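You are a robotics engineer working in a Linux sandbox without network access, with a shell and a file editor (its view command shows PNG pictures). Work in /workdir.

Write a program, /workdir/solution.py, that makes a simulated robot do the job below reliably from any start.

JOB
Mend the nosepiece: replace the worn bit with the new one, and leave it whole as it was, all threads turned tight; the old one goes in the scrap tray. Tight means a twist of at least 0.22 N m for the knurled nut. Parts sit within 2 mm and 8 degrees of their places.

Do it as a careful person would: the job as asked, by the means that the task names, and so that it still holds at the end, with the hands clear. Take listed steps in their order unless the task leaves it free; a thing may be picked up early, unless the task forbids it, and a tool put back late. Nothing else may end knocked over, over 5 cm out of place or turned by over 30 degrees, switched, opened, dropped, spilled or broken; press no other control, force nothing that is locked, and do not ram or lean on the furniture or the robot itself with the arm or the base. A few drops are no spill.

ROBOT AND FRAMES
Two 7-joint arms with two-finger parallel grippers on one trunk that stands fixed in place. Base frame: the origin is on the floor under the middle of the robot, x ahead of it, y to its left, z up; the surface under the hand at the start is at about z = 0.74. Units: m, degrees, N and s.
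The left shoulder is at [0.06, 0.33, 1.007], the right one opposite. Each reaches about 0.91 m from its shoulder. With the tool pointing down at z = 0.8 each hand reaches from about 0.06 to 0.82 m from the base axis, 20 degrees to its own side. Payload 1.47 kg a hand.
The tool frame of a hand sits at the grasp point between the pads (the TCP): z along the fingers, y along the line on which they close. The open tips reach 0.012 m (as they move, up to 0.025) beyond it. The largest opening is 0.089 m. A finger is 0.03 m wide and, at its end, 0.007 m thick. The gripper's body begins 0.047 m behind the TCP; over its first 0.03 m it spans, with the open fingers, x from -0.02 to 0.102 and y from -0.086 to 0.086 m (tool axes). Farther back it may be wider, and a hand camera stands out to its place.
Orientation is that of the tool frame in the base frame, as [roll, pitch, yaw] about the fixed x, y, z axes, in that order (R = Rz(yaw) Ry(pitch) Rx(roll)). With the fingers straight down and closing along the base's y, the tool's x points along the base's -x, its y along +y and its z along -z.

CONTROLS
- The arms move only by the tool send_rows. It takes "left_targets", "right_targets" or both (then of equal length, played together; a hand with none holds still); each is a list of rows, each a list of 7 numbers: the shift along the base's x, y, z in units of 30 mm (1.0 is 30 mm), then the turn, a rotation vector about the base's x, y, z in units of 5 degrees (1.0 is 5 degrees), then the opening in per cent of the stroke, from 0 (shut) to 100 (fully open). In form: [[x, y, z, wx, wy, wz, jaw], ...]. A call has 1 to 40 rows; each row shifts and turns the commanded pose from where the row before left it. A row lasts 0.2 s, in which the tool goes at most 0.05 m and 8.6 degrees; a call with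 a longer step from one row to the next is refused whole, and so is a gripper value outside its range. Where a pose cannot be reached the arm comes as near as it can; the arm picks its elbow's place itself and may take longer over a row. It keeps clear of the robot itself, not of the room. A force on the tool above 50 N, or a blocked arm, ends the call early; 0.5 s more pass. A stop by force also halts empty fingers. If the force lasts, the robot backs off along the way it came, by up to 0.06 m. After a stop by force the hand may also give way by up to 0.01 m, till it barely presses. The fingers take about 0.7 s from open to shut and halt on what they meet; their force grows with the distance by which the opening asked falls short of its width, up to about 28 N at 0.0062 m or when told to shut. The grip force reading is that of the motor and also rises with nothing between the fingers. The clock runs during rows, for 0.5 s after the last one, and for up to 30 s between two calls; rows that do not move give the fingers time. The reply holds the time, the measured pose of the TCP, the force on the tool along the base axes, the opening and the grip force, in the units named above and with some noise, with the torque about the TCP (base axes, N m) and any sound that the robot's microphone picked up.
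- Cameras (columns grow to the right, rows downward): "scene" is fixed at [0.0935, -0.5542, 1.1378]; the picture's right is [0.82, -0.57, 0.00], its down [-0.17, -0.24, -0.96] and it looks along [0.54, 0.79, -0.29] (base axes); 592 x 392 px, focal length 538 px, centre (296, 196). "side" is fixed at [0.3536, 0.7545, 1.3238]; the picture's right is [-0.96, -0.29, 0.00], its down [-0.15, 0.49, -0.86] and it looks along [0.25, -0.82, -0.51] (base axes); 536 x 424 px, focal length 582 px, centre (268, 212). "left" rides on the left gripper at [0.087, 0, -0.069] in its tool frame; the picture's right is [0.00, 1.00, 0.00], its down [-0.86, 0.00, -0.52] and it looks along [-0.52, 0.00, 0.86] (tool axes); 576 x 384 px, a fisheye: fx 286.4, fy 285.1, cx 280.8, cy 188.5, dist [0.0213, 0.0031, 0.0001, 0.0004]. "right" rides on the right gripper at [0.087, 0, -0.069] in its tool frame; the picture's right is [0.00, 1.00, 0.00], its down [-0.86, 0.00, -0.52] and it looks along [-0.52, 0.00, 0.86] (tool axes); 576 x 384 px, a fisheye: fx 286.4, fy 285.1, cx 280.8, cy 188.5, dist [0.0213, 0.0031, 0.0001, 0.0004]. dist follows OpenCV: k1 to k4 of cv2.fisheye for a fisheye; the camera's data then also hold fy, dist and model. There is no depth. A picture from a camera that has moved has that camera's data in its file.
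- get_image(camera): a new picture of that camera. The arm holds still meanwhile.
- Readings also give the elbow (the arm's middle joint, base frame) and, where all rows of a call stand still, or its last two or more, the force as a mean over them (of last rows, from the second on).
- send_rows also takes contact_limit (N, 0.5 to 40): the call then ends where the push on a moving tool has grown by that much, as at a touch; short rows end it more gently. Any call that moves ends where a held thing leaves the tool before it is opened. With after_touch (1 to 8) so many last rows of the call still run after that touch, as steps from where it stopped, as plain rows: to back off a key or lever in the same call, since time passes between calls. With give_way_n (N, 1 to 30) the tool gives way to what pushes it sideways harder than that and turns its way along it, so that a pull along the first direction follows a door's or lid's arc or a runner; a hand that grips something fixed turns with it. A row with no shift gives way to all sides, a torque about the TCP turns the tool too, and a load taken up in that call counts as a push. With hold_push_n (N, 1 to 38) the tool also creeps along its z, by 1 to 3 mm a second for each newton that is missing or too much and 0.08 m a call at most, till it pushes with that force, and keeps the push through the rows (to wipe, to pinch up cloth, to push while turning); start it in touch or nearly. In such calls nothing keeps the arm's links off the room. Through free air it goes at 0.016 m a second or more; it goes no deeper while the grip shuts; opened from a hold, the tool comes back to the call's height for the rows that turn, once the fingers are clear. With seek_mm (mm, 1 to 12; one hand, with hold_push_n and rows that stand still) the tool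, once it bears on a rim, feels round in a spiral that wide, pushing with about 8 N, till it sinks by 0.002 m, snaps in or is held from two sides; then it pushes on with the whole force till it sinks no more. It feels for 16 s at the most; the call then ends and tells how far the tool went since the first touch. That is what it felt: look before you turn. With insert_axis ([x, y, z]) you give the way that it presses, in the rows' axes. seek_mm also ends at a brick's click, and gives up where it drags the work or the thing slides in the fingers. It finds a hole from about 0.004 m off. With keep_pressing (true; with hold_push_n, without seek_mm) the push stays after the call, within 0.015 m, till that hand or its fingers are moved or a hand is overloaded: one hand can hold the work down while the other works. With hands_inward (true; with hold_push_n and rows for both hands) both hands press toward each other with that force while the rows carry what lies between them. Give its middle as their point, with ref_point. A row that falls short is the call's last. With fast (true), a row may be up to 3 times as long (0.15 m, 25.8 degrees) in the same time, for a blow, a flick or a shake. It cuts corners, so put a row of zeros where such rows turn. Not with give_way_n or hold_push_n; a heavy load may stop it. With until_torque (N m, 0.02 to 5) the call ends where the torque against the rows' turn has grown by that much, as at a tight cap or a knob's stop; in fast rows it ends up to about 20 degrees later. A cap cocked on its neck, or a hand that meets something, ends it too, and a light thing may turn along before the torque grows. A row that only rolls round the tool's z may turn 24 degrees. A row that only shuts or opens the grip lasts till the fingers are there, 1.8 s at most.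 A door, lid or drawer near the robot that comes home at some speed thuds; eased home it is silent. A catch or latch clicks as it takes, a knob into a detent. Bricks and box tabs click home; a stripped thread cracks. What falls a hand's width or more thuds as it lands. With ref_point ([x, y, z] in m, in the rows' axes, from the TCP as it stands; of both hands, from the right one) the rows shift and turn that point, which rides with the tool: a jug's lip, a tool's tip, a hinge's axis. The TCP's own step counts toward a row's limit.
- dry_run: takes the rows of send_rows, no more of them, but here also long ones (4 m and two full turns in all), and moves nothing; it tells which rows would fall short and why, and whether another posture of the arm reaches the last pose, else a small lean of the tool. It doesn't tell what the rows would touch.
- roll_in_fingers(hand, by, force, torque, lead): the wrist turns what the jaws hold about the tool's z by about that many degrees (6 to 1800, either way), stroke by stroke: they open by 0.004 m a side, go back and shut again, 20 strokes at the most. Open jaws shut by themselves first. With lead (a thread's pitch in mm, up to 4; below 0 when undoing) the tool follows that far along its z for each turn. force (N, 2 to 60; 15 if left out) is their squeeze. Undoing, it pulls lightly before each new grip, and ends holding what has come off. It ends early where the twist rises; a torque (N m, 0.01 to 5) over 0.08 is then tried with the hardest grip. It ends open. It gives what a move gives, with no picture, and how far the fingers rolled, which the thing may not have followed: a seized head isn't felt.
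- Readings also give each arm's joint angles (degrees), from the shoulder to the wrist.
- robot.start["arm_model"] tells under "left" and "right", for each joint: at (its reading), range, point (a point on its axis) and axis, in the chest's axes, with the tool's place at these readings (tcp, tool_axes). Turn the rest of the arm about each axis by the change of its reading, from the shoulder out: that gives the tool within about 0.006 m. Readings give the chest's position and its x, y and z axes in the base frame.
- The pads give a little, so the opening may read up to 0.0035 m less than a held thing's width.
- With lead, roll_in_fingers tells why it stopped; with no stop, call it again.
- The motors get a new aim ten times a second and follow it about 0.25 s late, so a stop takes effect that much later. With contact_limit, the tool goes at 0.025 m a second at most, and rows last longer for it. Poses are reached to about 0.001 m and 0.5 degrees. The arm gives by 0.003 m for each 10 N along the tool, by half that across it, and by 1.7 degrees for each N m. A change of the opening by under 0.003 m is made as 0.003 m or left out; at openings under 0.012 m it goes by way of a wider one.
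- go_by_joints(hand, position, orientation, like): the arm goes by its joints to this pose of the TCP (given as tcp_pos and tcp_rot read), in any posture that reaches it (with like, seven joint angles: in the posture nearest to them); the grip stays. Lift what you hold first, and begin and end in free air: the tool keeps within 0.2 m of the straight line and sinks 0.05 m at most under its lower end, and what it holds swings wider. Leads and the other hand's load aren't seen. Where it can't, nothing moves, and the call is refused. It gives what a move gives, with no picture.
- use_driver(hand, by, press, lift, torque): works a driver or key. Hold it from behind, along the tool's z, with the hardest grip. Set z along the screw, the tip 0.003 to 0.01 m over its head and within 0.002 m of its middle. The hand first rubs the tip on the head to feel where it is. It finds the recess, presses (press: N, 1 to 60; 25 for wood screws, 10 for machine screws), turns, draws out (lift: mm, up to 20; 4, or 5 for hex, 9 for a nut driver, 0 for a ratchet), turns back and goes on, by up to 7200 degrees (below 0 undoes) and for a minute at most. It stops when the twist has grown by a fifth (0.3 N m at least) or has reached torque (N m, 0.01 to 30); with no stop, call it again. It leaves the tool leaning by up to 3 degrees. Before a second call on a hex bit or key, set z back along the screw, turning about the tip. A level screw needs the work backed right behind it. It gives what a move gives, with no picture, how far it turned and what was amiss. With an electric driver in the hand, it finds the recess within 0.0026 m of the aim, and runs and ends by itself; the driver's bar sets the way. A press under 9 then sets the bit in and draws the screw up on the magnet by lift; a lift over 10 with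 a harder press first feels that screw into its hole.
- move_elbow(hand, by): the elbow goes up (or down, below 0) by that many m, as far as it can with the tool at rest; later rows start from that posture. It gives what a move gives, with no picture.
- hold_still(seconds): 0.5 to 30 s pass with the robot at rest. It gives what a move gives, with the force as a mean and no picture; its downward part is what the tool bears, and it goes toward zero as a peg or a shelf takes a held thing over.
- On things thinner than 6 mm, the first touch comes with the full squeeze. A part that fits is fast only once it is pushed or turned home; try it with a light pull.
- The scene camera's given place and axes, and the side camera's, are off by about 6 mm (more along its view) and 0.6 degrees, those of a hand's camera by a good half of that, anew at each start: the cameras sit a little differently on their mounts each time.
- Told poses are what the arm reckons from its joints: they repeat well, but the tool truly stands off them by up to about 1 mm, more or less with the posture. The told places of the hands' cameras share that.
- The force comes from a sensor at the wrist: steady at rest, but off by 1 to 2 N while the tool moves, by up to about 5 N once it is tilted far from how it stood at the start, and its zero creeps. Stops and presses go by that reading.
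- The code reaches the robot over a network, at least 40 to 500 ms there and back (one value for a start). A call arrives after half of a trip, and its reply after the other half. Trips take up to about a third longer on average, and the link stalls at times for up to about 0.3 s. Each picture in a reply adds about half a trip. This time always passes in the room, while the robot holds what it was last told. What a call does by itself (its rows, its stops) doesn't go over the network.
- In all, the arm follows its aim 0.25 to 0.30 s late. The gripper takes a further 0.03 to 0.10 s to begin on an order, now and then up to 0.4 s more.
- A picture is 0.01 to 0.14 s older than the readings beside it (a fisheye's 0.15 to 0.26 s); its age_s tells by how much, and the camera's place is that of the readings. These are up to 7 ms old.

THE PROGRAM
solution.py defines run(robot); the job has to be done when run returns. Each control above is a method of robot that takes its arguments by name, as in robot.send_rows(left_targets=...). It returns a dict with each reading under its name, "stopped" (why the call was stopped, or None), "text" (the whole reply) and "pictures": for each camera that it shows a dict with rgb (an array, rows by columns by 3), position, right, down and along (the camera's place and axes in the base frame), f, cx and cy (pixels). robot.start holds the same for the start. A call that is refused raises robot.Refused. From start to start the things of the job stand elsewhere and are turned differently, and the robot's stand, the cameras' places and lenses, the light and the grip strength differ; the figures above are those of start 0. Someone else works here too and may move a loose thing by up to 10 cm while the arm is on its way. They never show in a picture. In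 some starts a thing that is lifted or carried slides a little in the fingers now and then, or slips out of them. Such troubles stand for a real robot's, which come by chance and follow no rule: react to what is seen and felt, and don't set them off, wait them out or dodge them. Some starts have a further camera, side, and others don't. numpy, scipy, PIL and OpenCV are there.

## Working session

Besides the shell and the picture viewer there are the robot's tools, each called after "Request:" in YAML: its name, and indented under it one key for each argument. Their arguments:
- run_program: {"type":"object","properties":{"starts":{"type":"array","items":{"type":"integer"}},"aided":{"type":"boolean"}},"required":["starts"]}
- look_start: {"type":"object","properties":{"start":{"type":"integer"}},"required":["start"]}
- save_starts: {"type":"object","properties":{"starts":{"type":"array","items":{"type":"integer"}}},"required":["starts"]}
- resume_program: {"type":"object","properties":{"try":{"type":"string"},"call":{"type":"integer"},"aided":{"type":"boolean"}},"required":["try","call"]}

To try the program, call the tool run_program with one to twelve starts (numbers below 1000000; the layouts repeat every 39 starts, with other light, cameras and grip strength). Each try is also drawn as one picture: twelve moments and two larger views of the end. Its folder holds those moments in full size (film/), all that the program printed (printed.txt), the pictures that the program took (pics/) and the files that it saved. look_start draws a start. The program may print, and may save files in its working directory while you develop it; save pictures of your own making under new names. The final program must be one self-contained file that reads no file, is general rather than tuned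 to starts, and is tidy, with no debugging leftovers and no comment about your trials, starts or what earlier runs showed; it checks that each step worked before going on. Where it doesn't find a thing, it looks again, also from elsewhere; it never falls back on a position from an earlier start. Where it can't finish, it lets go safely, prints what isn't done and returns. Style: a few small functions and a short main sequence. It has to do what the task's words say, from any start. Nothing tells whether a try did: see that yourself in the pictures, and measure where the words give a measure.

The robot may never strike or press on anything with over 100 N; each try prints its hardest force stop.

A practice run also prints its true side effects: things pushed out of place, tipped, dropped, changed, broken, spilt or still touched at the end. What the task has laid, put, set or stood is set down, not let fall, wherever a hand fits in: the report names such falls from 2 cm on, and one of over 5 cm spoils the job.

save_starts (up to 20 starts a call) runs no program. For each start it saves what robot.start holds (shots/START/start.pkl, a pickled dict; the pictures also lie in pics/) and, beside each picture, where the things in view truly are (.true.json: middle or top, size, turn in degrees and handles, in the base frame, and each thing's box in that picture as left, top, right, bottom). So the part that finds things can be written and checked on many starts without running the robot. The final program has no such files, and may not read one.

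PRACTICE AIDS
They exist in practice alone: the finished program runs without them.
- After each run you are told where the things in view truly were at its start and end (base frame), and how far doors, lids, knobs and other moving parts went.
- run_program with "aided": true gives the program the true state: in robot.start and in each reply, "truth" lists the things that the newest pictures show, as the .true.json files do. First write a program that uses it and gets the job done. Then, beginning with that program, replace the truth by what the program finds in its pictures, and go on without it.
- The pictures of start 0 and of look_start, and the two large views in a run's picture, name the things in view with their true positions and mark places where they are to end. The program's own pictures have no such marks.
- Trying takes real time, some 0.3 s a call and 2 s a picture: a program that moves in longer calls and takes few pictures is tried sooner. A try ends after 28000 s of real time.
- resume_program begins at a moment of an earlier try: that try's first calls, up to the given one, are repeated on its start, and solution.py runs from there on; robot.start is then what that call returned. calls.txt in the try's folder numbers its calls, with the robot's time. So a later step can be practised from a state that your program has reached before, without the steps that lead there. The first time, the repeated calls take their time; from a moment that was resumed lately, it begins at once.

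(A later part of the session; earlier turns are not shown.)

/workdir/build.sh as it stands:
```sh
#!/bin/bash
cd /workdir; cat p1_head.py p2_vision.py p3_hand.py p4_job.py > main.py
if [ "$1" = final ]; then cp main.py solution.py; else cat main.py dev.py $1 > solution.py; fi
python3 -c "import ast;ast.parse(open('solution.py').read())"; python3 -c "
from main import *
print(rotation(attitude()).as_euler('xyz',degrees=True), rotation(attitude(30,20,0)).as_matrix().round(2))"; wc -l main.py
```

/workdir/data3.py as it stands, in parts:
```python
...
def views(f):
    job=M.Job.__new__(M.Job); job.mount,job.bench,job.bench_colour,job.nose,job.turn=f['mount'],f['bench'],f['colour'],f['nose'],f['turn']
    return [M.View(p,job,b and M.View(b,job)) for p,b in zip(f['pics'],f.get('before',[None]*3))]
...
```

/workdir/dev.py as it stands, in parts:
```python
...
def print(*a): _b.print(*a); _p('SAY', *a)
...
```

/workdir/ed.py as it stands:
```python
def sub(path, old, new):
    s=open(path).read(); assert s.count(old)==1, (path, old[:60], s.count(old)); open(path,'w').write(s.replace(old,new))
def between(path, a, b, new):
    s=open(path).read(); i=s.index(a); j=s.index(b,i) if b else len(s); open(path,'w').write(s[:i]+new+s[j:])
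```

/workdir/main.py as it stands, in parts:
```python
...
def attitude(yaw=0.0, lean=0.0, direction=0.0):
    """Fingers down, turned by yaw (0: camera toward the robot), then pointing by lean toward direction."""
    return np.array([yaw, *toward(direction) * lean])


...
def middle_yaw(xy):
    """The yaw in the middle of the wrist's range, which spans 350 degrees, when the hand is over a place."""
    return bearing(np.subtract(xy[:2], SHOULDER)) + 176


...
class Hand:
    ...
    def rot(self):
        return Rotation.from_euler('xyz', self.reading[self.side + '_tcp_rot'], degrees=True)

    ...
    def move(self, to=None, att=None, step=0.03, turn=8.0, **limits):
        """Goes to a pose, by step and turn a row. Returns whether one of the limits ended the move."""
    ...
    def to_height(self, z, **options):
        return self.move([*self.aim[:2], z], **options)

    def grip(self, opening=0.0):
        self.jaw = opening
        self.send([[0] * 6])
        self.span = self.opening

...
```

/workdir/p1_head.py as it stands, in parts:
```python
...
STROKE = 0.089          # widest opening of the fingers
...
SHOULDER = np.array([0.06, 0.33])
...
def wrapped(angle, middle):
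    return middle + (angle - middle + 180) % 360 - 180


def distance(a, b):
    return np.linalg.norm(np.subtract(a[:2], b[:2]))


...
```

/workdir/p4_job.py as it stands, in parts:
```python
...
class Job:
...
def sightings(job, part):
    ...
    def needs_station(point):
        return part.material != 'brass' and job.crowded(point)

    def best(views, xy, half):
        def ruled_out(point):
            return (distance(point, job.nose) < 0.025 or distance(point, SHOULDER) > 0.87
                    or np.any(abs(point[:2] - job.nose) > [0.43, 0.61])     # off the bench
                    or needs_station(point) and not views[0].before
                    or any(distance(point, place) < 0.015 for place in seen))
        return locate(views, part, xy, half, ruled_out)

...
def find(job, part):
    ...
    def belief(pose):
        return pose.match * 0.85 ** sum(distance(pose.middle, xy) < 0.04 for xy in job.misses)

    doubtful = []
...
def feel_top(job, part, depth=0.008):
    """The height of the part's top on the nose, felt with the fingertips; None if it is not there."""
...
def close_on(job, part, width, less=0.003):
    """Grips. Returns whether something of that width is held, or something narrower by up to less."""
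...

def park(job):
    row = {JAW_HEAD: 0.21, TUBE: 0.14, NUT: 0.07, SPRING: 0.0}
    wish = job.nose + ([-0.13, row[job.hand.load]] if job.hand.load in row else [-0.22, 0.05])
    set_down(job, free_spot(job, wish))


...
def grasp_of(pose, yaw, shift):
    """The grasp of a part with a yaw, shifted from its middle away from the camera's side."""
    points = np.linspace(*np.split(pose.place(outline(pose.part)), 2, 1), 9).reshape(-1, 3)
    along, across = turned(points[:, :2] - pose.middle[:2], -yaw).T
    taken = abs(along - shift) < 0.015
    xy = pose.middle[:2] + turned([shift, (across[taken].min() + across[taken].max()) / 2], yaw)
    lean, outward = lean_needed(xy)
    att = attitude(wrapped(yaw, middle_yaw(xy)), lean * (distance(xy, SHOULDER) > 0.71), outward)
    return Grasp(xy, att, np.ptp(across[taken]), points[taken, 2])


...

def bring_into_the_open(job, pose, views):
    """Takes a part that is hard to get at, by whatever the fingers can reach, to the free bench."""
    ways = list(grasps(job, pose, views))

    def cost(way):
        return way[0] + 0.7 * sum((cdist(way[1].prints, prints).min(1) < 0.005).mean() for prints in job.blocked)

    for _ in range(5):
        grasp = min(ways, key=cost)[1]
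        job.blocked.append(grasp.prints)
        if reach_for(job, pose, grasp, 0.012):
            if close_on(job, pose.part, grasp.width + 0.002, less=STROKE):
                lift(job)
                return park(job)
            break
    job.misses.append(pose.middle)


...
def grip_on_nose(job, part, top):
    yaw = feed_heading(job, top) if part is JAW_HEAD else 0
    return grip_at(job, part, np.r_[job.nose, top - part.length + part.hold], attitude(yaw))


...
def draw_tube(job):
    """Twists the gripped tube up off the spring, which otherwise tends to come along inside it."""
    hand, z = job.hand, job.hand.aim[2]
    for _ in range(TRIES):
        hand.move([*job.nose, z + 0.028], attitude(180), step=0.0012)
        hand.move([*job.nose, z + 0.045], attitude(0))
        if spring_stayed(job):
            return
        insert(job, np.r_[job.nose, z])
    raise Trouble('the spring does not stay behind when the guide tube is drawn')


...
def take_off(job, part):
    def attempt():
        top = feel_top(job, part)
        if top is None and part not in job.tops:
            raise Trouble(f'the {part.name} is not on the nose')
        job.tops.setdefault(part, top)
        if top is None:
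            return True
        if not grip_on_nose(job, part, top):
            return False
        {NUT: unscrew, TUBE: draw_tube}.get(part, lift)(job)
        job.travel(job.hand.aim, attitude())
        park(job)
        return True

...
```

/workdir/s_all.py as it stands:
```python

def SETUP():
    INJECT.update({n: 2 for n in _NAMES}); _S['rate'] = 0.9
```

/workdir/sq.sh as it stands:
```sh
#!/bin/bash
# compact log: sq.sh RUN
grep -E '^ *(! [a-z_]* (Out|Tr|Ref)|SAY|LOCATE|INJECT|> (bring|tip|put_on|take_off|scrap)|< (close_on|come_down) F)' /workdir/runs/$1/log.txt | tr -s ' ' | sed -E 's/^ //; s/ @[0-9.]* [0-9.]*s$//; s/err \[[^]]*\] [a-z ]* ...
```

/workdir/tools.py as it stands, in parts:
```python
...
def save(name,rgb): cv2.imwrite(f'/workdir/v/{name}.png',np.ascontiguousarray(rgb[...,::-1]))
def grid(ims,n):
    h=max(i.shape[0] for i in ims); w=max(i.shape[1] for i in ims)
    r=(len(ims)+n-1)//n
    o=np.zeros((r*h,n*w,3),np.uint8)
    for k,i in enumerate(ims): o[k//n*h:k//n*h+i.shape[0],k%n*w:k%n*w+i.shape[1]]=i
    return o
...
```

```bash
cd /workdir && tail -45 runs/035_start0/log.txt | tr -s ' ' | cut -c1-170; ./sq.sh 035_start1 | grep -v None | awk 'NR>14' | head -60
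```

```text
 #123 203.8 1r [0.5046, 0.1751, 0.7683] [ 0.1 -0. 0.1] F [0.0, 0.2, 0.1] Tz 0.0 op 0.0519 0.0 J 17 19 1 
 #124 206.5 10r [0.5036, 0.1748, 0.9598] [0.1 0. 0. ] F [-0.1, 0.2, 0.0] Tz -0.01 op 0.0519 0.0 J 16 0 3 
 > take_off guide tube
 > feel_top guide tube
 #125 208.2 5r [0.634, 0.1048, 0.9606] [-0.3 0. 0. ] F [0.1, 0.2, 0.4] Tz -0.02 op 0.0092 0.0 J 18 29 4 
 #126 209.0 1r [0.6332, 0.1053, 0.9592] [-0.3 0. 0. ] F [-0.1, 0.2, 0.0] Tz -0.01 op 0.0092 0.1 J 18 29 4 
 #127 215.1 28r contact_limit=2.5 [0.6339, 0.1054, 0.8874] [-0.3 0. 0. ] F [-0.4, 0.0, 0.7] Tz 0.0 op 0.0092 0.1 J 19 32 2 ["stopped in row 27 (left hand): the force on t
 #128 215.9 1r [0.6333, 0.1044, 0.8917] [-0.3 0.1 -0. ] F [-0.2, -0.1, 0.0] Tz -0.01 op 0.0092 0.2 J 19 32 2 
 < feel_top 0.8623999999999999 
 > come_down [0.6339 0.1051 0.8514] [0. 0. 0.] 0.0347
 #129 217.0 1r [0.6332, 0.1044, 0.8915] [-0.3 0.1 -0. ] F [-0.2, 0.2, 0.1] Tz -0.01 op 0.0341 0.0 J 19 32 2 
 #130 220.1 11r contact_limit=3 [0.6335, 0.1048, 0.8516] [0.2 0.1 0. ] F [-0.2, -0.1, 0.1] Tz -0.01 op 0.0343 0.1 J 19 34 3 
 < come_down True 
 > close_on guide tube 0.0187
 #131 221.1 1r [0.6336, 0.1048, 0.8517] [0.2 0.1 0. ] F [-0.1, 0.0, 0.3] Tz -0.01 op 0.0187 28.2 J 19 34 3 
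 < close_on True 
 > draw_tube
 #132 226.6 24r [0.634, 0.1053, 0.8801] [180.2 0.1 0. ] F [-0.2, 0.0, -0.9] Tz -0.01 op 0.0187 28.2 J 43 36 -29 
 #133 231.9 23r [0.6336, 0.1048, 0.8972] [ 0.3 0.3 -0.1] F [0.0, -0.1, -0.9] Tz -0.01 op 0.0187 27.9 J 20 31 1 
 > spring_stayed
 #134 232.8 1r [0.6335, 0.1045, 0.8968] [ 0.4 0.3 -0.1] F [0.0, -0.3, -0.9] Tz -0.01 op 0.0187 28.3 J 20 31 1 
 < spring_stayed True return spring [0.633, 0.104, 0.828] y-151.0 t3 @232.8
 #136 235.0 7r [0.6339, 0.1044, 0.9599] [-0.1 0.2 -0.1] F [0.1, -0.2, -1.0] Tz -0.01 op 0.0187 27.8 J 19 29 2 
 #137 235.9 1r [0.6339, 0.1045, 0.9595] [-0.1 0.2 -0.1] F [0.1, -0.1, -1.0] Tz -0.01 op 0.0187 28.5 J 19 29 2 
 > free_spot [0.5039 0.2451]
 #138 238.6 10r [0.5039, 0.2452, 0.959] [ 5.2 -0.3 -0.1] F [-0.5, -0.2, -1.0] Tz -0.02 op 0.0187 28.2 J 11 -2 -1 ['heard: thud']
 #139 239.4 1r [0.5042, 0.2451, 0.9591] [ 5.3 -0.3 -0.1] F [-0.2, -0.1, -0.7] Tz 0.0 op 0.0187 27.5 J 11 -2 -1 
 < free_spot [0.5039 0.2451] 
 > set_down [0.5039 0.2451]
 #141 240.5 1r [0.5041, 0.2451, 0.9591] [ 5.3 -0.3 -0.1] F [-0.2, 0.0, -0.7] Tz -0.01 op 0.0187 28.3 J 11 -2 -1 
 #142 242.6 7r [0.5033, 0.2449, 0.8377] [ 5.2 -0.3 -0.1] F [-0.3, -0.1, -0.7] Tz -0.01 op 0.0187 27.5 J 11 7 0 
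 #143 246.2 30r contact_limit=2.5 [0.5044, 0.245, 0.7996] [ 5.2 -0.2 -0.1] F [0.1, 0.2, -0.2] Tz -0.01 op 0.0187 28.0 J 11 12 0 ["stopped in row 15 (left hand): the force
 #144 247.3 1r [0.5043, 0.245, 0.7995] [ 5.2 -0.3 -0. ] F [-0.2, 0.0, -0.1] Tz -0.01 op 0.0352 0.0 J 11 12 0 
 #145 249.5 8r [0.5036, 0.2447, 0.9594] [ 5.2 -0.2 -0.1] F [-0.3, -0.3, -0.3] Tz -0.01 op 0.0352 0.0 J 10 -2 0 
 > take_off return spring
 > feel_top return spring
 #146 251.8 7r [0.6333, 0.1043, 0.9591] [ 0.1 -0.2 -0. ] F [0.1, 0.0, -0.4] Tz -0.01 op 0.0084 0.0 J 17 29 5 
 #147 252.6 1r [0.6333, 0.1048, 0.9594] [ 0.1 -0.1 -0. ] F [0.0, 0.0, -0.4] Tz -0.01 op 0.0084 0.0 J 17 29 5 
 #148 260.9 38r contact_limit=2.5 [0.6337, 0.1047, 0.8491] [ 0.1 -0.1 -0. ] F [-0.2, 0.0, -0.2] Tz 0.0 op 0.0084 0.1 J 18 35 3 
 < feel_top None 
 ! take_off Trouble('the return spring is not on the nose')
SAY Stopped: the return spring is not on the nose. Not done: take off the return spring; lay the worn bit in the scrap tray; put on the new bit; put on the return spring;
 > withdraw
 #149 262.8 6r [0.6327, 0.1049, 0.961] [ 0.1 -0.1 -0. ] F [-0.2, -0.1, -0.5] Tz 0.0 op 0.0084 0.0 J 17 29 5 
 #150 265.1 8r [0.4494, 0.2496, 0.9593] [ 0.1 0.2 -0.2] F [-0.3, 0.2, -0.1] Tz -0.01 op 0.0884 0.0 J 9 -13 1 
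15	> put_on new bit
17	L new bit 0.2 - m 0.61 [ 0.6708 -0.1541 0.7891] [20. 0. 0.] T[0.671, -0.155, 0.789] y-91.0 t0
18	L new bit 0.04 - m 0.60 [ 0.6706 -0.1541 0.7879] [20. 0. 0.] T[0.671, -0.155, 0.789] y-91.0 t0
19	INJECT new bit 4 14 [ 0.033 -0.156 0.863]
20	new bit slipped.
21	L new bit 0.04 - m 0.59 [ 0.6704 -0.154 0.7876] [20. 0. 0.] T[0.671, -0.155, 0.789] y-65.0 t0
22	INJECT new bit 1 9 [ 0.029 -0.138 0.959]
23	new bit slipped.
24	L new bit 0.04 - m 0.49 [ 0.684 -0.1045 0.743 ] [237. 88. 0.] T[0.696, -0.085, 0.744] y-32.0 t93
25	L new bit 0.04 - m 0.62 [ 0.6943 -0.0878 0.7445] [417. 92. 0.] T[0.696, -0.085, 0.744] y-32.0 t93
26	> bring_into_the_open new bit 
27	< close_on False 
28	L new bit 0.04 - m 0.65 [ 0.6959 -0.0854 0.7438] [58. 93. 0.] T[0.696, -0.085, 0.744] y-32.0 t93
29	> bring_into_the_open new bit 
30	< close_on False 
31	L new bit 0.04 - m 0.63 [ 0.707 -0.0899 0.7442] [65. 99. 0.] T[0.707, -0.091, 0.744] y159.0 t93
32	> bring_into_the_open new bit 
33	< close_on False 
34	L new bit 0.04 - m 0.66 [ 0.7066 -0.0902 0.7445] [67. 94. 0.] T[0.707, -0.091, 0.744] y159.0 t93
35	L new bit 0.2 - m 0.51 [ 0.6999 -0.1054 0.7438] [247. 90. 0.] T[0.707, -0.091, 0.744] y159.0 t93
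36	L new bit 0.2 - m 0.23 [0.8171 0.056 0.7842] [20. 0. 0.] T[0.707, -0.091, 0.744] y159.0 t93
37	L new bit 0.2 S m 0.32 [0.4999 0.2234 0.7513] [ 97. 112. 0.] T[0.707, -0.091, 0.744] y159.0 t93
38	L new bit 0.04 - m 0.33 [0.4957 0.2198 0.7763] [20. 0. 0.] T[0.707, -0.091, 0.744] y159.0 t93
39	L new bit 0.2 S m 0.32 [0.5095 0.2006 0.7498] [306. 70. 0.] T[0.707, -0.091, 0.744] y159.0 t93
40	L new bit 0.04 - m 0.32 [0.5178 0.2155 0.7785] [20. 0. 0.] T[0.707, -0.091, 0.744] y159.0 t93
41	L new bit 0.2 S m 0.40 [ 0.6926 -0.119 0.7468] [243. 84. 0.] T[0.707, -0.091, 0.744] y159.0 t93
44	L new bit 0.2 - m 0.21 [0.4721 0.2082 0.7528] [189. 72. 0.] T[0.707, -0.091, 0.744] y159.0 t93
45	L new bit 0.2 - m 0.17 [ 0.6896 -0.0724 0.7468] [147. 75. 0.] T[0.707, -0.091, 0.744] y159.0 t93
46	L new bit 0.2 - m 0.24 [ 0.6817 -0.1409 0.7528] [244. 78. 0.] T[0.707, -0.091, 0.744] y159.0 t93
47	L new bit 0.2 - m 0.21 [ 0.6721 -0.1265 0.7453] [208. 76. 0.] T[0.707, -0.091, 0.744] y159.0 t93
48	L new bit 0.2 S m 0.48 [0.8484 0.0167 0.7637] [328. 124. 0.] T[0.707, -0.091, 0.744] y159.0 t93
50	L new bit 0.2 S m 0.11 [0.8354 0.0259 0.7475] [338. 96. 0.] T[0.707, -0.091, 0.744] y159.0 t93
53	L new bit 0.2 - m 0.28 [0.4844 0.1973 0.7905] [20. 0. 0.] T[0.707, -0.091, 0.744] y159.0 t93
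55	L new bit 0.2 - m 0.21 [0.4914 0.1825 0.8003] [20. 0. 0.] T[0.707, -0.091, 0.744] y159.0 t93
58	L new bit 0.2 - m 0.32 [0.4741 0.2276 0.8063] [20. 0. 0.] T[0.707, -0.091, 0.744] y159.0 t93
61	L new bit 0.2 - m 0.41 [0.8433 0.5038 0.7468] [270. 90. 0.] T[0.707, -0.091, 0.744] y159.0 t93
62	L new bit 0.04 - m 0.25 [0.8716 0.4409 0.7468] [269. 90. 0.] T[0.707, -0.091, 0.744] y159.0 t93
63	L new bit 0.2 - m 0.40 [0.8432 0.519 0.7468] [275. 96. 0.] T[0.707, -0.091, 0.744] y159.0 t93
64	L new bit 0.04 - m 0.30 [0.8423 0.5648 0.8393] [20. 0. 0.] T[0.707, -0.091, 0.744] y159.0 t93
65	L new bit 0.2 - m 0.31 [0.5084 0.2383 0.761 ] [423. 62. 0.] T[0.707, -0.091, 0.744] y159.0 t93
67	L new bit 0.2 - m 0.19 [0.5144 0.2538 0.7468] [426. 102. 0.] T[0.707, -0.091, 0.744] y159.0 t93
68	L new bit 0.2 - m 0.45 [0.4887 0.2375 0.7869] [-76. 108. 0.] T[0.707, -0.091, 0.744] y159.0 t93
70	L new bit 0.2 - m 0.27 [0.481 0.259 0.7943] [20. 0. 0.] T[0.707, -0.091, 0.744] y159.0 t93
72	> bring_into_the_open new bit 
73	< close_on False 
74	L new bit 0.04 - m 0.66 [ 0.7066 -0.0902 0.7438] [67. 94. 0.] T[0.707, -0.091, 0.744] y159.0 t93
75	L new bit 0.2 - m 0.53 [0.8556 0.0894 0.7648] [ 60. 124. 0.] T[0.707, -0.091, 0.744] y159.0 t93
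77	L new bit 0.2 - m 0.51 [ 0.699 -0.1083 0.7442] [248. 90. 0.] T[0.707, -0.091, 0.744] y159.0 t93
78	L new bit 0.2 S m 0.34 [0.4998 0.2189 0.7543] [ 97. 116. 0.] T[0.707, -0.091, 0.744] y159.0 t93
79	L new bit 0.04 - m 0.33 [0.5206 0.216 0.7771] [20. 0. 0.] T[0.707, -0.091, 0.744] y159.0 t93
80	L new bit 0.2 S m 0.34 [0.5071 0.1959 0.7873] [ 97. 110. 0.] T[0.707, -0.091, 0.744] y159.0 t93
84	L new bit 0.2 - m 0.67 [ 0.6882 -0.0716 0.7708] [430. 89. 0.] T[0.707, -0.091, 0.744] y159.0 t93
86	L new bit 0.2 - m 0.20 [0.47 0.2144 0.7468] [175. 84. 0.] T[0.707, -0.091, 0.744] y159.0 t93
87	L new bit 0.2 - m 0.26 [ 0.6874 -0.1212 0.7879] [20. 0. 0.] T[0.707, -0.091, 0.744] y159.0 t93
89	L new bit 0.2 - m 0.28 [ 0.6692 -0.1286 0.7655] [204. 57. 0.] T[0.707, -0.091, 0.744] y159.0 t93
95	L new bit 0.2 - m 0.44 [0.481 0.1872 0.7925] [ 73. 106. 0.] T[0.707, -0.091, 0.744] y159.0 t93
100	L new bit 0.2 - m 0.25 [0.4787 0.2295 0.7468] [505. 88. 0.] T[0.707, -0.091, 0.744] y159.0 t93
102	L new bit 0.2 - m 0.42 [0.8433 0.5048 0.7468] [273. 94. 0.] T[0.707, -0.091, 0.744] y159.0 t93
103	L new bit 0.04 - m 0.28 [0.8548 0.5061 0.7753] [280. 117. 0.] T[0.707, -0.091, 0.744] y159.0 t93
104	L new bit 0.2 - m 0.41 [0.5195 0.2493 0.7907] [265. 111. 0.] T[0.707, -0.091, 0.744] y159.0 t93
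```

```bash
cd /workdir && ls runs/035_start0/pics | grep png | tail -6; grep -h "spring_stayed [TF]" runs/0[23]*/log.txt | tr -s ' ' | cut -d' ' -f4,7- | sed -E 's/\[[^,]*, [^,]*, ([^]]*)\] y[-0-9.]* (t[0-9]*).*/\1 \2/' | sort | uniq -c; python3 - <<'EOF'
import cv2,glob,numpy as np
from tools import *
ims=[]
for r,k in (('035_start0',None),('035_start7',None)):
    n=[l for l in open(f'runs/{r}/log.txt').read().split('> spring_stayed')[1].split('\n') if '#' in l][0].split('#')[1].split()[0]
    f=glob.glob(f'runs/{r}/pics/{int(n)+1:03d}_left.png'); print(r,n,f)
    im=cv2.imread(f[0])[...,::-1]; ims.append(cv2.resize(im[90:330,190:390],None,fx=3,fy=3,interpolation=cv2.INTER_CUBIC))
save('ov',grid(ims,2))
EOF
```

```text
069_left.png
072_left.png
085_left.png
146_left.png
165_left.png
171_left.png
      1 False
      1 False 0.843 t4
      1 False 0.844 t1
      1 False 0.844 t4
      1 False 0.844 t6
      1 False 0.845 t3
      1 False 0.848 t6
      1 False 0.85 t0
     46 True 0.82 t0
      1 True 0.828 t3
035_start0 134 []Traceback (most recent call last):
  File "<stdin>", line 7, in <module>
IndexError: list index out of range
```

View /workdir/v/ov.png

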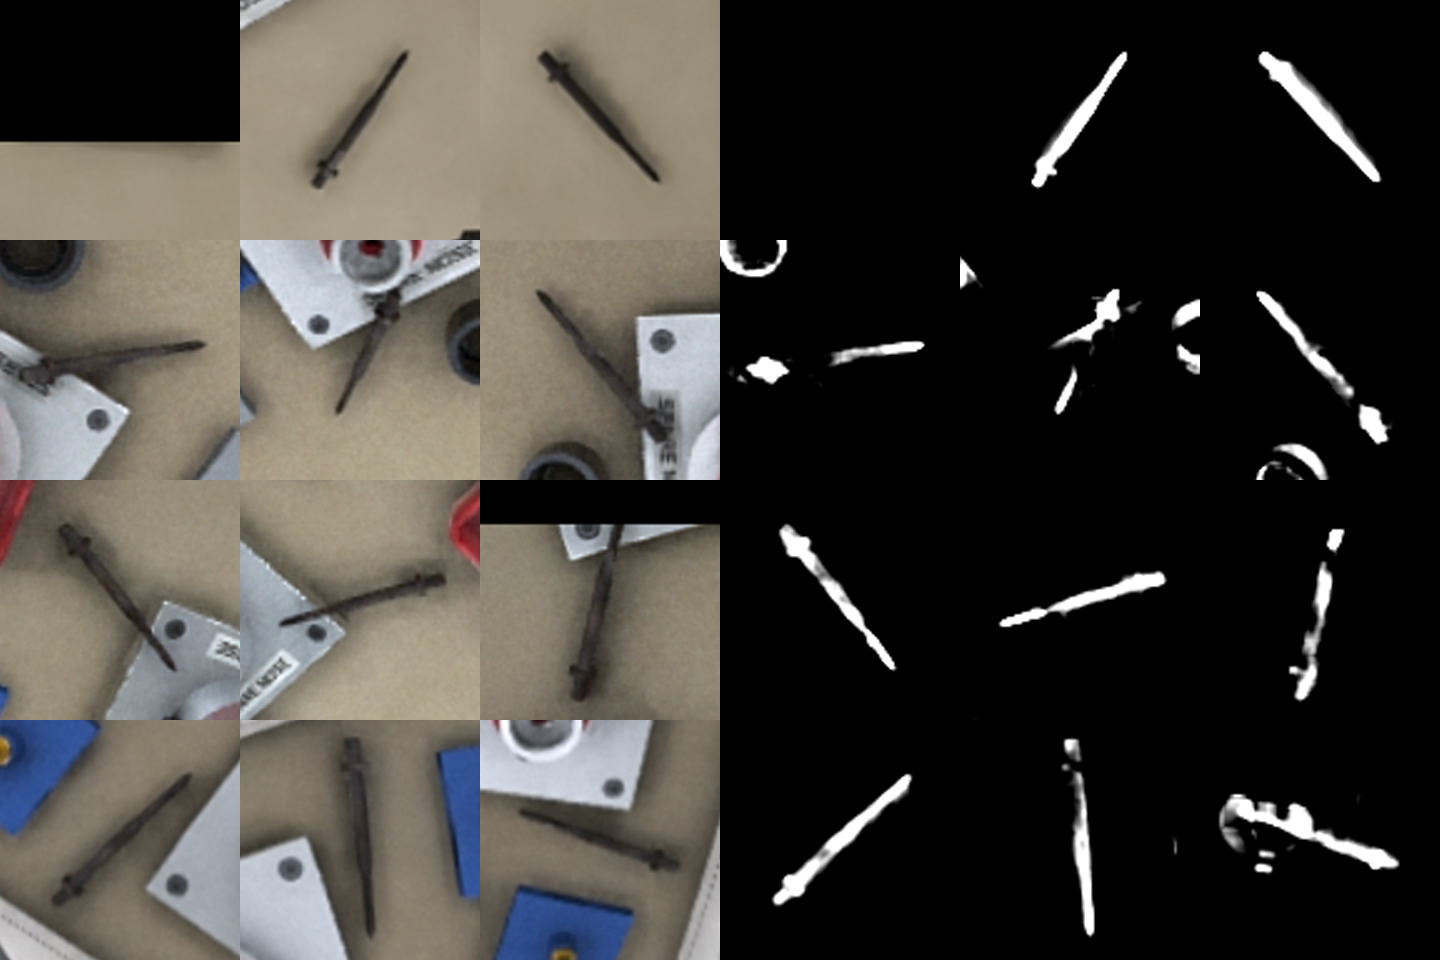

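```bash
cd /workdir && python3 - <<'EOF'
import cv2,glob,numpy as np
from tools import *
ims=[]
for f in ('runs/035_start0/pics/165_left.png','runs/035_start0/pics/171_left.png'):
    im=cv2.imread(f)[...,::-1]; ims.append(cv2.resize(im[90:330,190:390],None,fx=2.5,fy=2.5,interpolation=cv2.INTER_CUBIC))
save('ov',grid(ims,2))
EOF
grep -n "get_image" runs/035_start0/calls.txt | tail -3
```

```text
119:119 196.2 s get_image
135:135 232.9 s get_image
140:140 239.6 s get_image
```

View /workdir/v/ov.png

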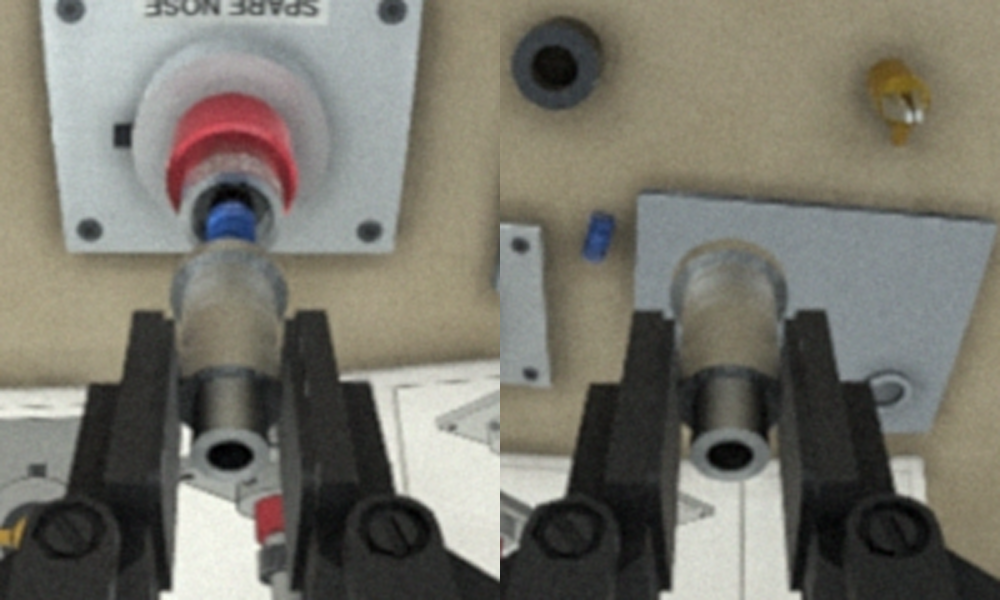

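```bash
cd /workdir && awk '/> bring_into_the_open new bit/{n++} n>=1&&n<=3' runs/035_start1/log.txt | tr -s ' ' | grep -E "come_down|contact_limit|close_on|LOCATE.* 0.04" -A1 | grep -v '^--' | cut -c1-135 | head -50
```

```text
 > come_down [ 0.6926 -0.0532 0.7676] [132.2499 14.276 -8.6487] 0.04419542295802205 0.005987668994761606
 #293 535.7 15r [0.6929, -0.0535, 0.959] [132.2 14.5 -8.5] F [0.4, 0.5, 0.7] Tz -0.03 op 0.0439 0.1 J 39 45 -14 
 #295 545.5 40r contact_limit=3 [0.6926, -0.0534, 0.7992] [132.3 14.5 -8.5] F [0.3, 0.7, 0.6] Tz -0.03 op 0.0439 0.0 J 39 54 -13 
 #296 548.1 10r contact_limit=3 [0.6929, -0.0536, 0.7691] [132.3 14.5 -8.6] F [0.8, 0.4, 1.6] Tz -0.01 op 0.0439 0.1 J 39 57 -12 ["stop
 #297 549.0 1r [0.693, -0.0533, 0.771] [132.2 14.5 -8.6] F [0.3, 0.6, 0.6] Tz -0.03 op 0.0445 0.1 J 39 57 -12 
 < come_down True 
 > close_on new bit 0.034195422958022054
 #298 550.4 1r [0.6883, -0.0624, 0.7707] [132.1 13.7 -9.4] F [-2.8, -8.3, 0.7] Tz 0.05 op 0.0004 28.0 J 39 57 -11 
 < close_on False 
 > find new bit
LOCATE new bit 0.04 - m 0.65 [ 0.6959 -0.0854 0.7438] [58. 93. 0.] err [-0.1 -0.4 -0.2] new bit [0.696, -0.085, 0.744] y-32.0 t93 @566.
 > pick new bit 0.045
 > come_down [ 0.6801 -0.0937 0.7679] [ 87.5707 16.6417 -11.3712] 0.036139880105148486 0.007767080659334067
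 #310 572.4 22r [0.6816, -0.0951, 0.9591] [ 87.4 16.7 -11.3] F [0.4, 0.4, 0.9] Tz -0.02 op 0.0356 0.0 J 38 45 -6 
 #312 582.1 40r contact_limit=3 [0.6811, -0.0947, 0.803] [ 87.5 16.7 -11.3] F [0.6, 0.6, 0.9] Tz -0.04 op 0.0356 0.1 J 37 54 -4 
 #313 584.7 10r contact_limit=3 [0.6811, -0.0949, 0.7724] [ 87.5 16.7 -11.3] F [1.0, 0.3, 1.7] Tz -0.04 op 0.0356 0.2 J 37 57 -3 ["stop
 #314 585.7 1r [0.6808, -0.0946, 0.7729] [ 87.5 16.7 -11.3] F [0.6, 0.4, 0.9] Tz -0.03 op 0.0356 0.0 J 37 57 -4 
 < come_down True 
 > close_on new bit 0.026139880105148484
 #315 587.0 1r [0.681, -0.0947, 0.7732] [ 87.5 16.7 -11.3] F [0.7, 0.6, 1.1] Tz -0.04 op 0.0 22.8 J 37 57 -4 
 < close_on False 
 > find new bit
LOCATE new bit 0.04 - m 0.63 [ 0.707 -0.0899 0.7442] [65. 99. 0.] err [-0. 1.1 0.2] new bit [0.707, -0.091, 0.744] y159.0 t93 @601.2 0.
 > pick new bit 0.045
 > come_down [ 0.698 -0.0849 0.7682] [110.0208 19.4321 -12.6358] 0.04578371100791982 0.006934359827039769
 #327 607.1 20r [0.6973, -0.0862, 0.9595] [109.9 19.4 -12.7] F [0.5, 0.7, 0.6] Tz -0.05 op 0.0461 0.1 J 36 44 -5 
 #329 616.9 40r contact_limit=3 [0.6977, -0.0862, 0.7993] [110.1 19.4 -12.7] F [0.3, 0.6, 0.8] Tz -0.04 op 0.0461 0.0 J 36 55 -5 
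 #330 619.4 10r contact_limit=3 [0.6977, -0.0859, 0.7728] [110.1 19.3 -12.7] F [0.1, 0.7, 1.4] Tz -0.04 op 0.0461 0.4 J 36 58 -5 ["stop
 #331 620.4 1r [0.6976, -0.086, 0.7748] [110.1 19.4 -12.7] F [0.5, 0.5, 0.7] Tz -0.03 op 0.0461 0.1 J 36 57 -5 
 < come_down True 
 > close_on new bit 0.03578371100791982
 #332 621.8 1r [0.6976, -0.0859, 0.7746] [110.1 19.4 -12.7] F [0.5, 0.7, 0.7] Tz -0.04 op 0.0 20.7 J 36 57 -5 
 < close_on False 
 > find new bit
LOCATE new bit 0.04 - m 0.66 [ 0.7066 -0.0902 0.7445] [67. 94. 0.] err [-0.4 0.8 0.5] new bit [0.707, -0.091, 0.744] y159.0 t93 @636.0 
LOCATE new bit 0.2 - m 0.51 [ 0.6999 -0.1054 0.7438] [247. 90. 0.] err [ -7.1 -14.4 -0.2] new bit [0.707, -0.091, 0.744] y159.0 t93 @63
LOCATE new bit 0.04 - m 0.33 [0.4957 0.2198 0.7763] [20. 0. 0.] err [-211.3 310.8 32.3] new bit [0.707, -0.091, 0.744] y159.0 t93 @658.
LOCATE new bit 0.2 S m 0.32 [0.5095 0.2006 0.7498] [306. 70. 0.] err [-197.5 291.6 5.8] new bit [0.707, -0.091, 0.744] y159.0 t93 @658.
LOCATE new bit 0.04 - m 0.32 [0.5178 0.2155 0.7785] [20. 0. 0.] err [-189.2 306.5 34.5] new bit [0.707, -0.091, 0.744] y159.0 t93 @667.
 #371 672.0 13r [0.6031, -0.1653, 0.9589] [13.6 9.7 -8.9] F [0.1, 0.7, 0.7] Tz -0.02 op 0.0887 0.1 J 35 49 14 
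LOCATE new bit 0.04 - None err None new bit [0.707, -0.091, 0.744] y159.0 t93 @689.3 0.1s
LOCATE new bit 0.2 S None err None new bit [0.707, -0.091, 0.744] y159.0 t93 @689.3 0.1s
LOCATE new bit 0.04 - None err None new bit [0.707, -0.091, 0.744] y159.0 t93 @735.7 0.1s
LOCATE new bit 0.2 S m 0.11 [0.8354 0.0259 0.7475] [338. 96. 0.] err [128.4 116.9 3.5] new bit [0.707, -0.091, 0.744] y159.0 t93 @735.7
LOCATE new bit 0.04 - None err None new bit [0.707, -0.091, 0.744] y159.0 t93 @768.9 0.1s
LOCATE new bit 0.2 - m 0.21 [0.4914 0.1825 0.8003] [20. 0. 0.] err [-215.6 273.5 56.3] new bit [0.707, -0.091, 0.744] y159.0 t93 @768.9
LOCATE new bit 0.04 - None err None new bit [0.707, -0.091, 0.744] y159.0 t93 @802.8 0.1s
LOCATE new bit 0.2 - None err None new bit [0.707, -0.091, 0.744] y159.0 t93 @802.8 0.1s
LOCATE new bit 0.04 - m 0.25 [0.8716 0.4409 0.7468] [269. 90. 0.] err [164.6 531.9 2.8] new bit [0.707, -0.091, 0.744] y159.0 t93 @825.
LOCATE new bit 0.2 - m 0.40 [0.8432 0.519 0.7468] [275. 96. 0.] err [136.2 610. 2.8] new bit [0.707, -0.091, 0.744] y159.0 t93 @825.7 0
```

```bash
cd /workdir && cat > e3.py <<'EOF'
from ed import *
sub('p4_job.py',"hand.move([*job.nose, z + 0.045], attitude(0))","hand.move([*job.nose, z + 0.06], attitude(0))")
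between('p4_job.py',"        top = feel_top(job, part)\n        if top is None and part not in job.tops","        if not grip_on_nose(job, part, top):","""        top = feel_top(job, part)
        job.tops.setdefault(part, top or job.bench + part.seat + part.length)
        if top is None:     # it is off already, and is looked for when its turn comes
            return True
""")
sub('p4_job.py',"""        park(job)
        return True

    persisting""","""        park(job)
        return True

    job.places[part] = job.nose
    persisting""")
sub('p4_job.py',"    att = attitude(wrapped(yaw, middle_yaw(xy)), lean * (distance(xy, SHOULDER) > 0.71), outward)\n",
"    att = attitude(wrapped(yaw, middle_yaw(xy)), max(lean - 6, 0), outward)     # the arm reaches farther down there\n")
sub('p4_job.py',"""            if close_on(job, pose.part, grasp.width + 0.002, less=STROKE):
""","""            settle(job, pose.part)
            if close_on(job, pose.part, grasp.width + 0.002, less=STROKE):
""")
sub('p4_job.py',"def bring_into_the_open(",'''def settle(job, part):
    """Shuts leaning fingers part way round a thin part and lowers them again, since the lower one then rises."""
    hand = job.hand
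    rises = (hand.opening / 2 - part.radius) * abs(hand.rot.apply([0, 1, 0])[2])
    if rises > 0.0005 and part.radius < 0.007:
        hand.grip(2 * part.radius + 0.003)
        hand.to_height(hand.aim[2] - rises - 0.002, step=0.001, contact_limit=2)


def bring_into_the_open(''')
sub('p4_job.py',"""        return pose.match * 0.85 ** sum(distance(pose.middle, xy) < 0.04 for xy in job.misses)
""","""        others = [xy for other, xy in job.places.items() if other is not part and xy is not job.nose]
        return pose.match * 0.9 ** sum(distance(pose.middle, xy) < 0.04 for xy in job.misses + 2 * others)
""")
sub('p4_job.py',"""                    or needs_station(point) and not views[0].before
""","""                    or needs_station(point) and not views[0].before
                    or part.material == 'brass' and point[0] > job.nose[0] + 0.17   # on the leaflet
""")
EOF
python3 e3.py && ./build.sh s_all.py; for s in 6 7 15 16; do echo == $s; ./sq.sh 035_start$s | grep -vE "None|put_on|take_off|slipped" | awk '!/L .* m 0.[0-3]/' | cut -d' ' -f1-30 | sed -E 's/^[0-9]+\s//; s/ y[-0-9.]+ / /; s/knurled |return |guide //' | awk '/INJECT/{p=6} p>0{print; p--}' | cut -c1-100 | head -40; done
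```

```text
[1.80000000e+02 1.27222187e-14 1.80000000e+02] [[-0.81 -0.47  0.34]
 [-0.5   0.87  0.  ]
 [-0.3  -0.17 -0.94]]
1202 main.py
== 6
INJECT jaw head 6 7 [-0.13 0.211 0.847]
> scrap_worn_bit
L worn bit 0.04 S m 0.64 [ 0.5414 -0.0469 0.7495] [119. 93. 0.] T[0.541, -0.046, 0.748] t93
L new bit 0.04 - m 0.60 [0.6466 0.0402 0.7877] [20. 0. 0.] T[0.646, 0.041, 0.789] t0
L spring 0.04 - m 0.84 [0.5037 0.1538 0.7517] [20. 0. 0.] T[0.503, 0.154, 0.751] t0
L tube 0.04 - m 0.79 [0.5036 0.2935 0.7692] [20. 0. 0.] T[0.503, 0.294, 0.767] t0
INJECT tube 5 16 [-0.13 0.139 0.857]
L tube 0.04 - m 0.79 [0.5045 0.2926 0.7684] [20. 0. 0.] T[0.504, 0.293, 0.767] t0
INJECT tube 2 16 [-0.129 0.138 0.827]
L tube 0.04 - m 0.79 [0.5037 0.292 0.7688] [20. 0. 0.] T[0.503, 0.292, 0.767] t0
L nut 0.04 - m 0.87 [0.5036 0.2235 0.7523] [20. 0. 0.] T[0.503, 0.224, 0.749] t0
SAY The nut is tightened with 0.41 N m.
L jaw head 0.04 - m 0.63 [0.5042 0.3633 0.7547] [383. 0. 0.] T[0.511, 0.367, 0.761] t0
INJECT jaw head 4 7 [-0.129 0.208 0.782]
L jaw head 0.2 - m 0.73 [0.6211 0.2422 0.758 ] [253. 0. 0.] T[0.613, 0.239, 0.749] t90
L jaw head 0.04 - m 0.76 [0.6241 0.2338 0.7558] [-163. 96. -73.] T[0.613, 0.239, 0.749] t90
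> bring_into_the_open jaw head 
< come_down False 
< come_down False 
== 7
INJECT tube 9 24 [-0. -0. 0.862]
> scrap_worn_bit
L worn bit 0.04 S m 0.66 [ 0.5425 -0.093 0.7479] [120. 92. 0.] T[0.543, -0.093, 0.748] t93
L new bit 0.2 - m 0.63 [ 0.6575 -0.0576 0.7887] [20. 0. 0.] T[0.658, -0.058, 0.789] t0
L new bit 0.04 - m 0.67 [ 0.6574 -0.0578 0.7883] [20. 0. 0.] T[0.658, -0.058, 0.789] t0
INJECT new bit 12 14 [ 0.019 -0.159 0.94 ]
L new bit 0.04 - m 0.68 [ 0.6348 -0.0766 0.7562] [335. 75. 0.] T[0.635, -0.077, 0.754] t75
INJECT new bit 20 40 [-0.006 0.02 0.9 ]
L new bit 0.04 - m 0.66 [0.6196 0.1987 0.7528] [279. 87. 0.] T[0.62, 0.198, 0.753] t92
L new bit 0.04 - m 0.64 [0.6202 0.1973 0.7543] [280. 90. 0.] T[0.62, 0.198, 0.753] t92
> bring_into_the_open new bit 
L new bit 0.04 - m 0.71 [0.4104 0.2165 0.7449] [280. 93. 0.] T[0.41, 0.217, 0.744] t93
L spring 0.04 - m 0.84 [0.5028 0.1052 0.7512] [20. 0. 0.] T[0.503, 0.105, 0.751] t0
INJECT spring 6 7 [-0.157 -0.082 0.797]
L spring 0.04 - m 0.81 [0.4758 0.0229 0.7516] [20. 0. 0.] T[0.476, 0.023, 0.751] t0
L tube 0.04 - m 0.81 [0.5018 0.2448 0.7679] [20. 0. 0.] T[0.502, 0.245, 0.767] t0
L nut 0.04 - m 0.76 [0.5029 0.1748 0.7522] [20. 0. 0.] T[0.503, 0.175, 0.749] t0
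SAY The nut is tightened with 0.36 N m.
L jaw head 0.04 - m 0.66 [0.503 0.3145 0.7553] [374. 0. 0.] T[0.511, 0.316, 0.761] t0
INJECT jaw head 8 13 [-0.05 0.081 0.959]
L jaw head 0.2 - m 0.78 [0.5478 0.191 0.7538] [198. 88. -70.] T[0.537, 0.196, 0.749] t90
L jaw head 0.04 - m 0.77 [0.5475 0.1921 0.7545] [-163. 93. -68.] T[0.537, 0.196, 0.749] t90
> tip_over
L jaw head 0.04 - m 0.64 [0.388 0.0761 0.7545] [188. 0. 0.] T[0.381, 0.075, 0.761] t0
INJECT jaw head 15 17 [-0.245 -0.029 0.939]
L jaw head 0.04 - m 0.78 [0.4177 0.0553 0.7538] [366. 86. -70.] T[0.427, 0.049, 0.749] t90
> tip_over
L jaw head 0.04 - m 0.62 [0.3888 0.075 0.7545] [185. 0. 0.] T[0.381, 0.074, 0.761] t0
SAY The nosepiece is mended and the worn bit lies in the scrap tray.
== 15
INJECT jaw head 2 13 [-0.02 0.032 0.959]
INJECT tube 2 7 [-0.13 0.205 0.925]
> scrap_worn_bit
INJECT worn bit 4 9 [-0.011 0. 0.912]
L worn bit 0.04 S m 0.62 [0.6895 0.0874 0.753 ] [-3. 96. 0.] T[0.69, 0.088, 0.752] t97
> bring_into_the_open worn bit 
L worn bit 0.04 - m 0.64 [0.3844 0.1063 0.7432] [357. 92. 0.] T[0.385, 0.106, 0.744] t93
L worn bit 0.04 S m 0.58 [ 0.546 -0.1501 0.7496] [301. 92. 0.] T[0.546, -0.15, 0.748] t93
L new bit 0.2 - m 0.61 [ 0.6766 -0.1052 0.7877] [20. 0. 0.] T[0.677, -0.106, 0.789] t0
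INJECT new bit 4 5 [-0.195 -0.01 0.886]
L new bit 0.04 - m 0.78 [0.4474 0.0411 0.778 ] [20. 0. 0.] T[0.447, 0.041, 0.781] t0
INJECT new bit 5 14 [-0.19 -0.009 0.873]
L new bit 0.04 - m 0.76 [0.447 0.0389 0.778 ] [20. 0. 0.] T[0.447, 0.039, 0.781] t0
L new bit 0.04 - m 0.64 [0.4062 0.0487 0.7455] [157. 94. 0.] T[0.406, 0.048, 0.744] t93
L spring 0.04 - m 0.81 [0.503 0.0548 0.7514] [20. 0. 0.] T[0.503, 0.055, 0.751] t0
< close_on False 
L spring 0.2 S m 0.69 [ 0.5575 -0.021 0.7475] [485. 98. 0.] T[0.558, -0.021, 0.746] t90
INJECT tube 5 13 [-0.079 0.126 0.959]
L tube 0.2 S m 0.71 [0.5136 0.1611 0.757 ] [-154. 111. 0.] T[0.514, 0.162, 0.751] t95
L tube 0.04 - m 0.72 [0.5132 0.1625 0.754 ] [-152. 96. 0.] T[0.514, 0.162, 0.751] t95
< come_down False 
> bring_into_the_open tube 
L tube 0.04 - m 0.75 [0.474 0.25 0.754] [-152. 101. 0.] T[0.475, 0.25, 0.751] t95
INJECT nut 3 8 [-0.082 0.044 0.959]
L nut 0.04 S m 0.79 [0.5599 0.0945 0.752 ] [20. 0. 0.] T[0.56, 0.094, 0.749] t0
> bring_into_the_open nut 
L nut 0.04 - m 0.85 [0.5072 0.1258 0.7512] [20. 0. 0.] T[0.507, 0.126, 0.749] t0
INJECT nut 10 40 [-0.001 -0. 0.93 ]
SAY The nut is tightened with 0.41 N m.
L jaw head 0.2 - m 0.75 [0.4893 0.187 0.754 ] [20. 94. 73.] T[0.495, 0.198, 0.749] t90
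L jaw head 0.04 - m 0.78 [0.4891 0.1878 0.754 ] [382. 87. 70.] T[0.495, 0.198, 0.749] t90
> tip_over
INJECT jaw head 6 10 [-0.207 0.045 0.959]
L jaw head 0.2 - m 0.77 [0.2999 0.0684 0.7532] [67. 96. 76.] T[0.296, 0.079, 0.749] t90
L jaw head 0.04 - m 0.77 [0.2993 0.0686 0.7532] [66. 93. 70.] T[0.296, 0.079, 0.749] t90
> bring_into_the_open jaw head 
L jaw head 0.04 - m 0.77 [0.5089 0.2617 0.7525] [427. 88. 70.] T[0.506, 0.273, 0.749] t90
> tip_over
== 16
INJECT tube 3 10 [-0.039 0.042 0.958]
INJECT spring 1 7 [-0.019 0. 0.959]
> scrap_worn_bit
INJECT worn bit 6 10 [-0.065 -0.102 0.958]
L worn bit 0.2 S m 0.62 [ 0.6096 -0.0393 0.7428] [22. 93. 0.] T[0.606, -0.042, 0.744] t93
> bring_into_the_open worn bit 
L worn bit 0.04 - m 0.69 [0.4041 0.1031 0.742 ] [22. 92. 0.] T[0.404, 0.103, 0.744] t93
INJECT worn bit 3 22 [-0.216 0.012 0.959]
L worn bit 0.04 - m 0.76 [0.4309 0.0531 0.7428] [348. 92. 0.] T[0.431, 0.052, 0.744] t93
L worn bit 0.04 S m 0.59 [ 0.5431 -0.1449 0.7472] [301. 93. 0.] T[0.545, -0.149, 0.748] t93
L new bit 0.04 - m 0.66 [ 0.6769 -0.077 0.7865] [20. 0. 0.] T[0.676, -0.078, 0.789] t0
L spring 0.2 S m 0.79 [0.4958 0.0562 0.7444] [177. 111. 0.] T[0.497, 0.056, 0.746] t90
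L spring 0.04 - m 0.77 [0.4975 0.0562 0.7455] [178. 84. 0.] T[0.497, 0.056, 0.746] t90
INJECT spring 7 17 [-0.143 0.001 0.86 ]
L spring 0.04 - m 0.78 [0.497 0.0574 0.7462] [175. 88. 0.] T[0.496, 0.057, 0.746] t90
> tip_over
L spring 0.04 - m 0.87 [0.3811 0.0232 0.7516] [20. 0. 0.] T[0.381, 0.023, 0.751] t0
L tube 0.04 S m 0.62 [0.5862 0.1043 0.7762] [20. 0. 0.] T[0.586, 0.104, 0.777] t0
> bring_into_the_open tube 
INJECT tube 1 15 [-0.053 0.053 0.826]
L tube 0.04 S m 0.62 [0.5862 0.104 0.7762] [20. 0. 0.] T[0.586, 0.104, 0.777] t0
> bring_into_the_open tube 
L tube 0.04 - m 0.77 [0.5147 0.1954 0.7673] [20. 0. 0.] T[0.514, 0.195, 0.767] t0
L nut 0.04 - m 0.67 [0.5039 0.1264 0.7485] [20. 0. 0.] T[0.503, 0.125, 0.749] t0
SAY The nut is tightened with 0.36 N m.
```

```bash
cd /workdir && awk '/> put_on return spring/{p=1} p' runs/035_start15/log.txt | tr -s ' ' | cut -c1-150 | sed -n '9,22p'
```

```text
 #409 973.1 6r [0.5032, 0.0544, 0.9588] [264.1 -0.1 0.1] F [0.9, -0.2, 0.6] Tz 0.03 op 0.0888 0.1 J 48 10 -18 
 #410 974.2 1r [0.5036, 0.0548, 0.9589] [263.8 -0.1 0.1] F [0.9, -0.2, 0.5] Tz 0.03 op 0.0888 0.0 J 48 10 -18 
LOCATE return spring 0.04 - m 0.81 [0.503 0.0548 0.7514] [20. 0. 0.] err [-0. -0.2 0.4] return spring [0.503, 0.055, 0.751] y-26.0 t0 @974.2 0.3s
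 > pick return spring 0.017
 > come_down [0.503 0.0548 0.776 ] [20. 0. -0.] 0.028 0.006
 #412 977.9 11r [0.5029, 0.0542, 0.9589] [19.6 0.3 0.1] F [0.7, -0.3, 0.6] Tz 0.02 op 0.0277 0.1 J 27 10 4 
 #413 978.9 1r [0.5032, 0.0545, 0.9589] [19.9 0.2 0.1] F [1.0, -0.4, 0.6] Tz 0.02 op 0.0277 0.0 J 27 10 4 
 #414 980.5 4r [0.5036, 0.0539, 0.8599] [19.9 0. -0.1] F [0.9, -0.9, 1.0] Tz 0.03 op 0.0277 0.0 J 30 17 1 
 #415 985.6 21r contact_limit=3 [0.5034, 0.0544, 0.7751] [19.9 -0.1 -0.1] F [0.9, -0.5, 0.7] Tz 0.02 op 0.0277 0.0 J 30 26 1 
 < come_down True 
 > close_on return spring 0.012
 #416 987.2 1r [0.5035, 0.0544, 0.7751] [19.9 -0.1 -0.1] F [0.8, -0.5, 0.7] Tz 0.02 op 0.0 22.6 J 30 26 1 
 #417 988.4 1r [0.5035, 0.0544, 0.7751] [19.9 -0.1 -0.1] F [1.0, -0.5, 0.8] Tz 0.02 op 0.016 0.0 J 30 26 1 
 < close_on False 
```

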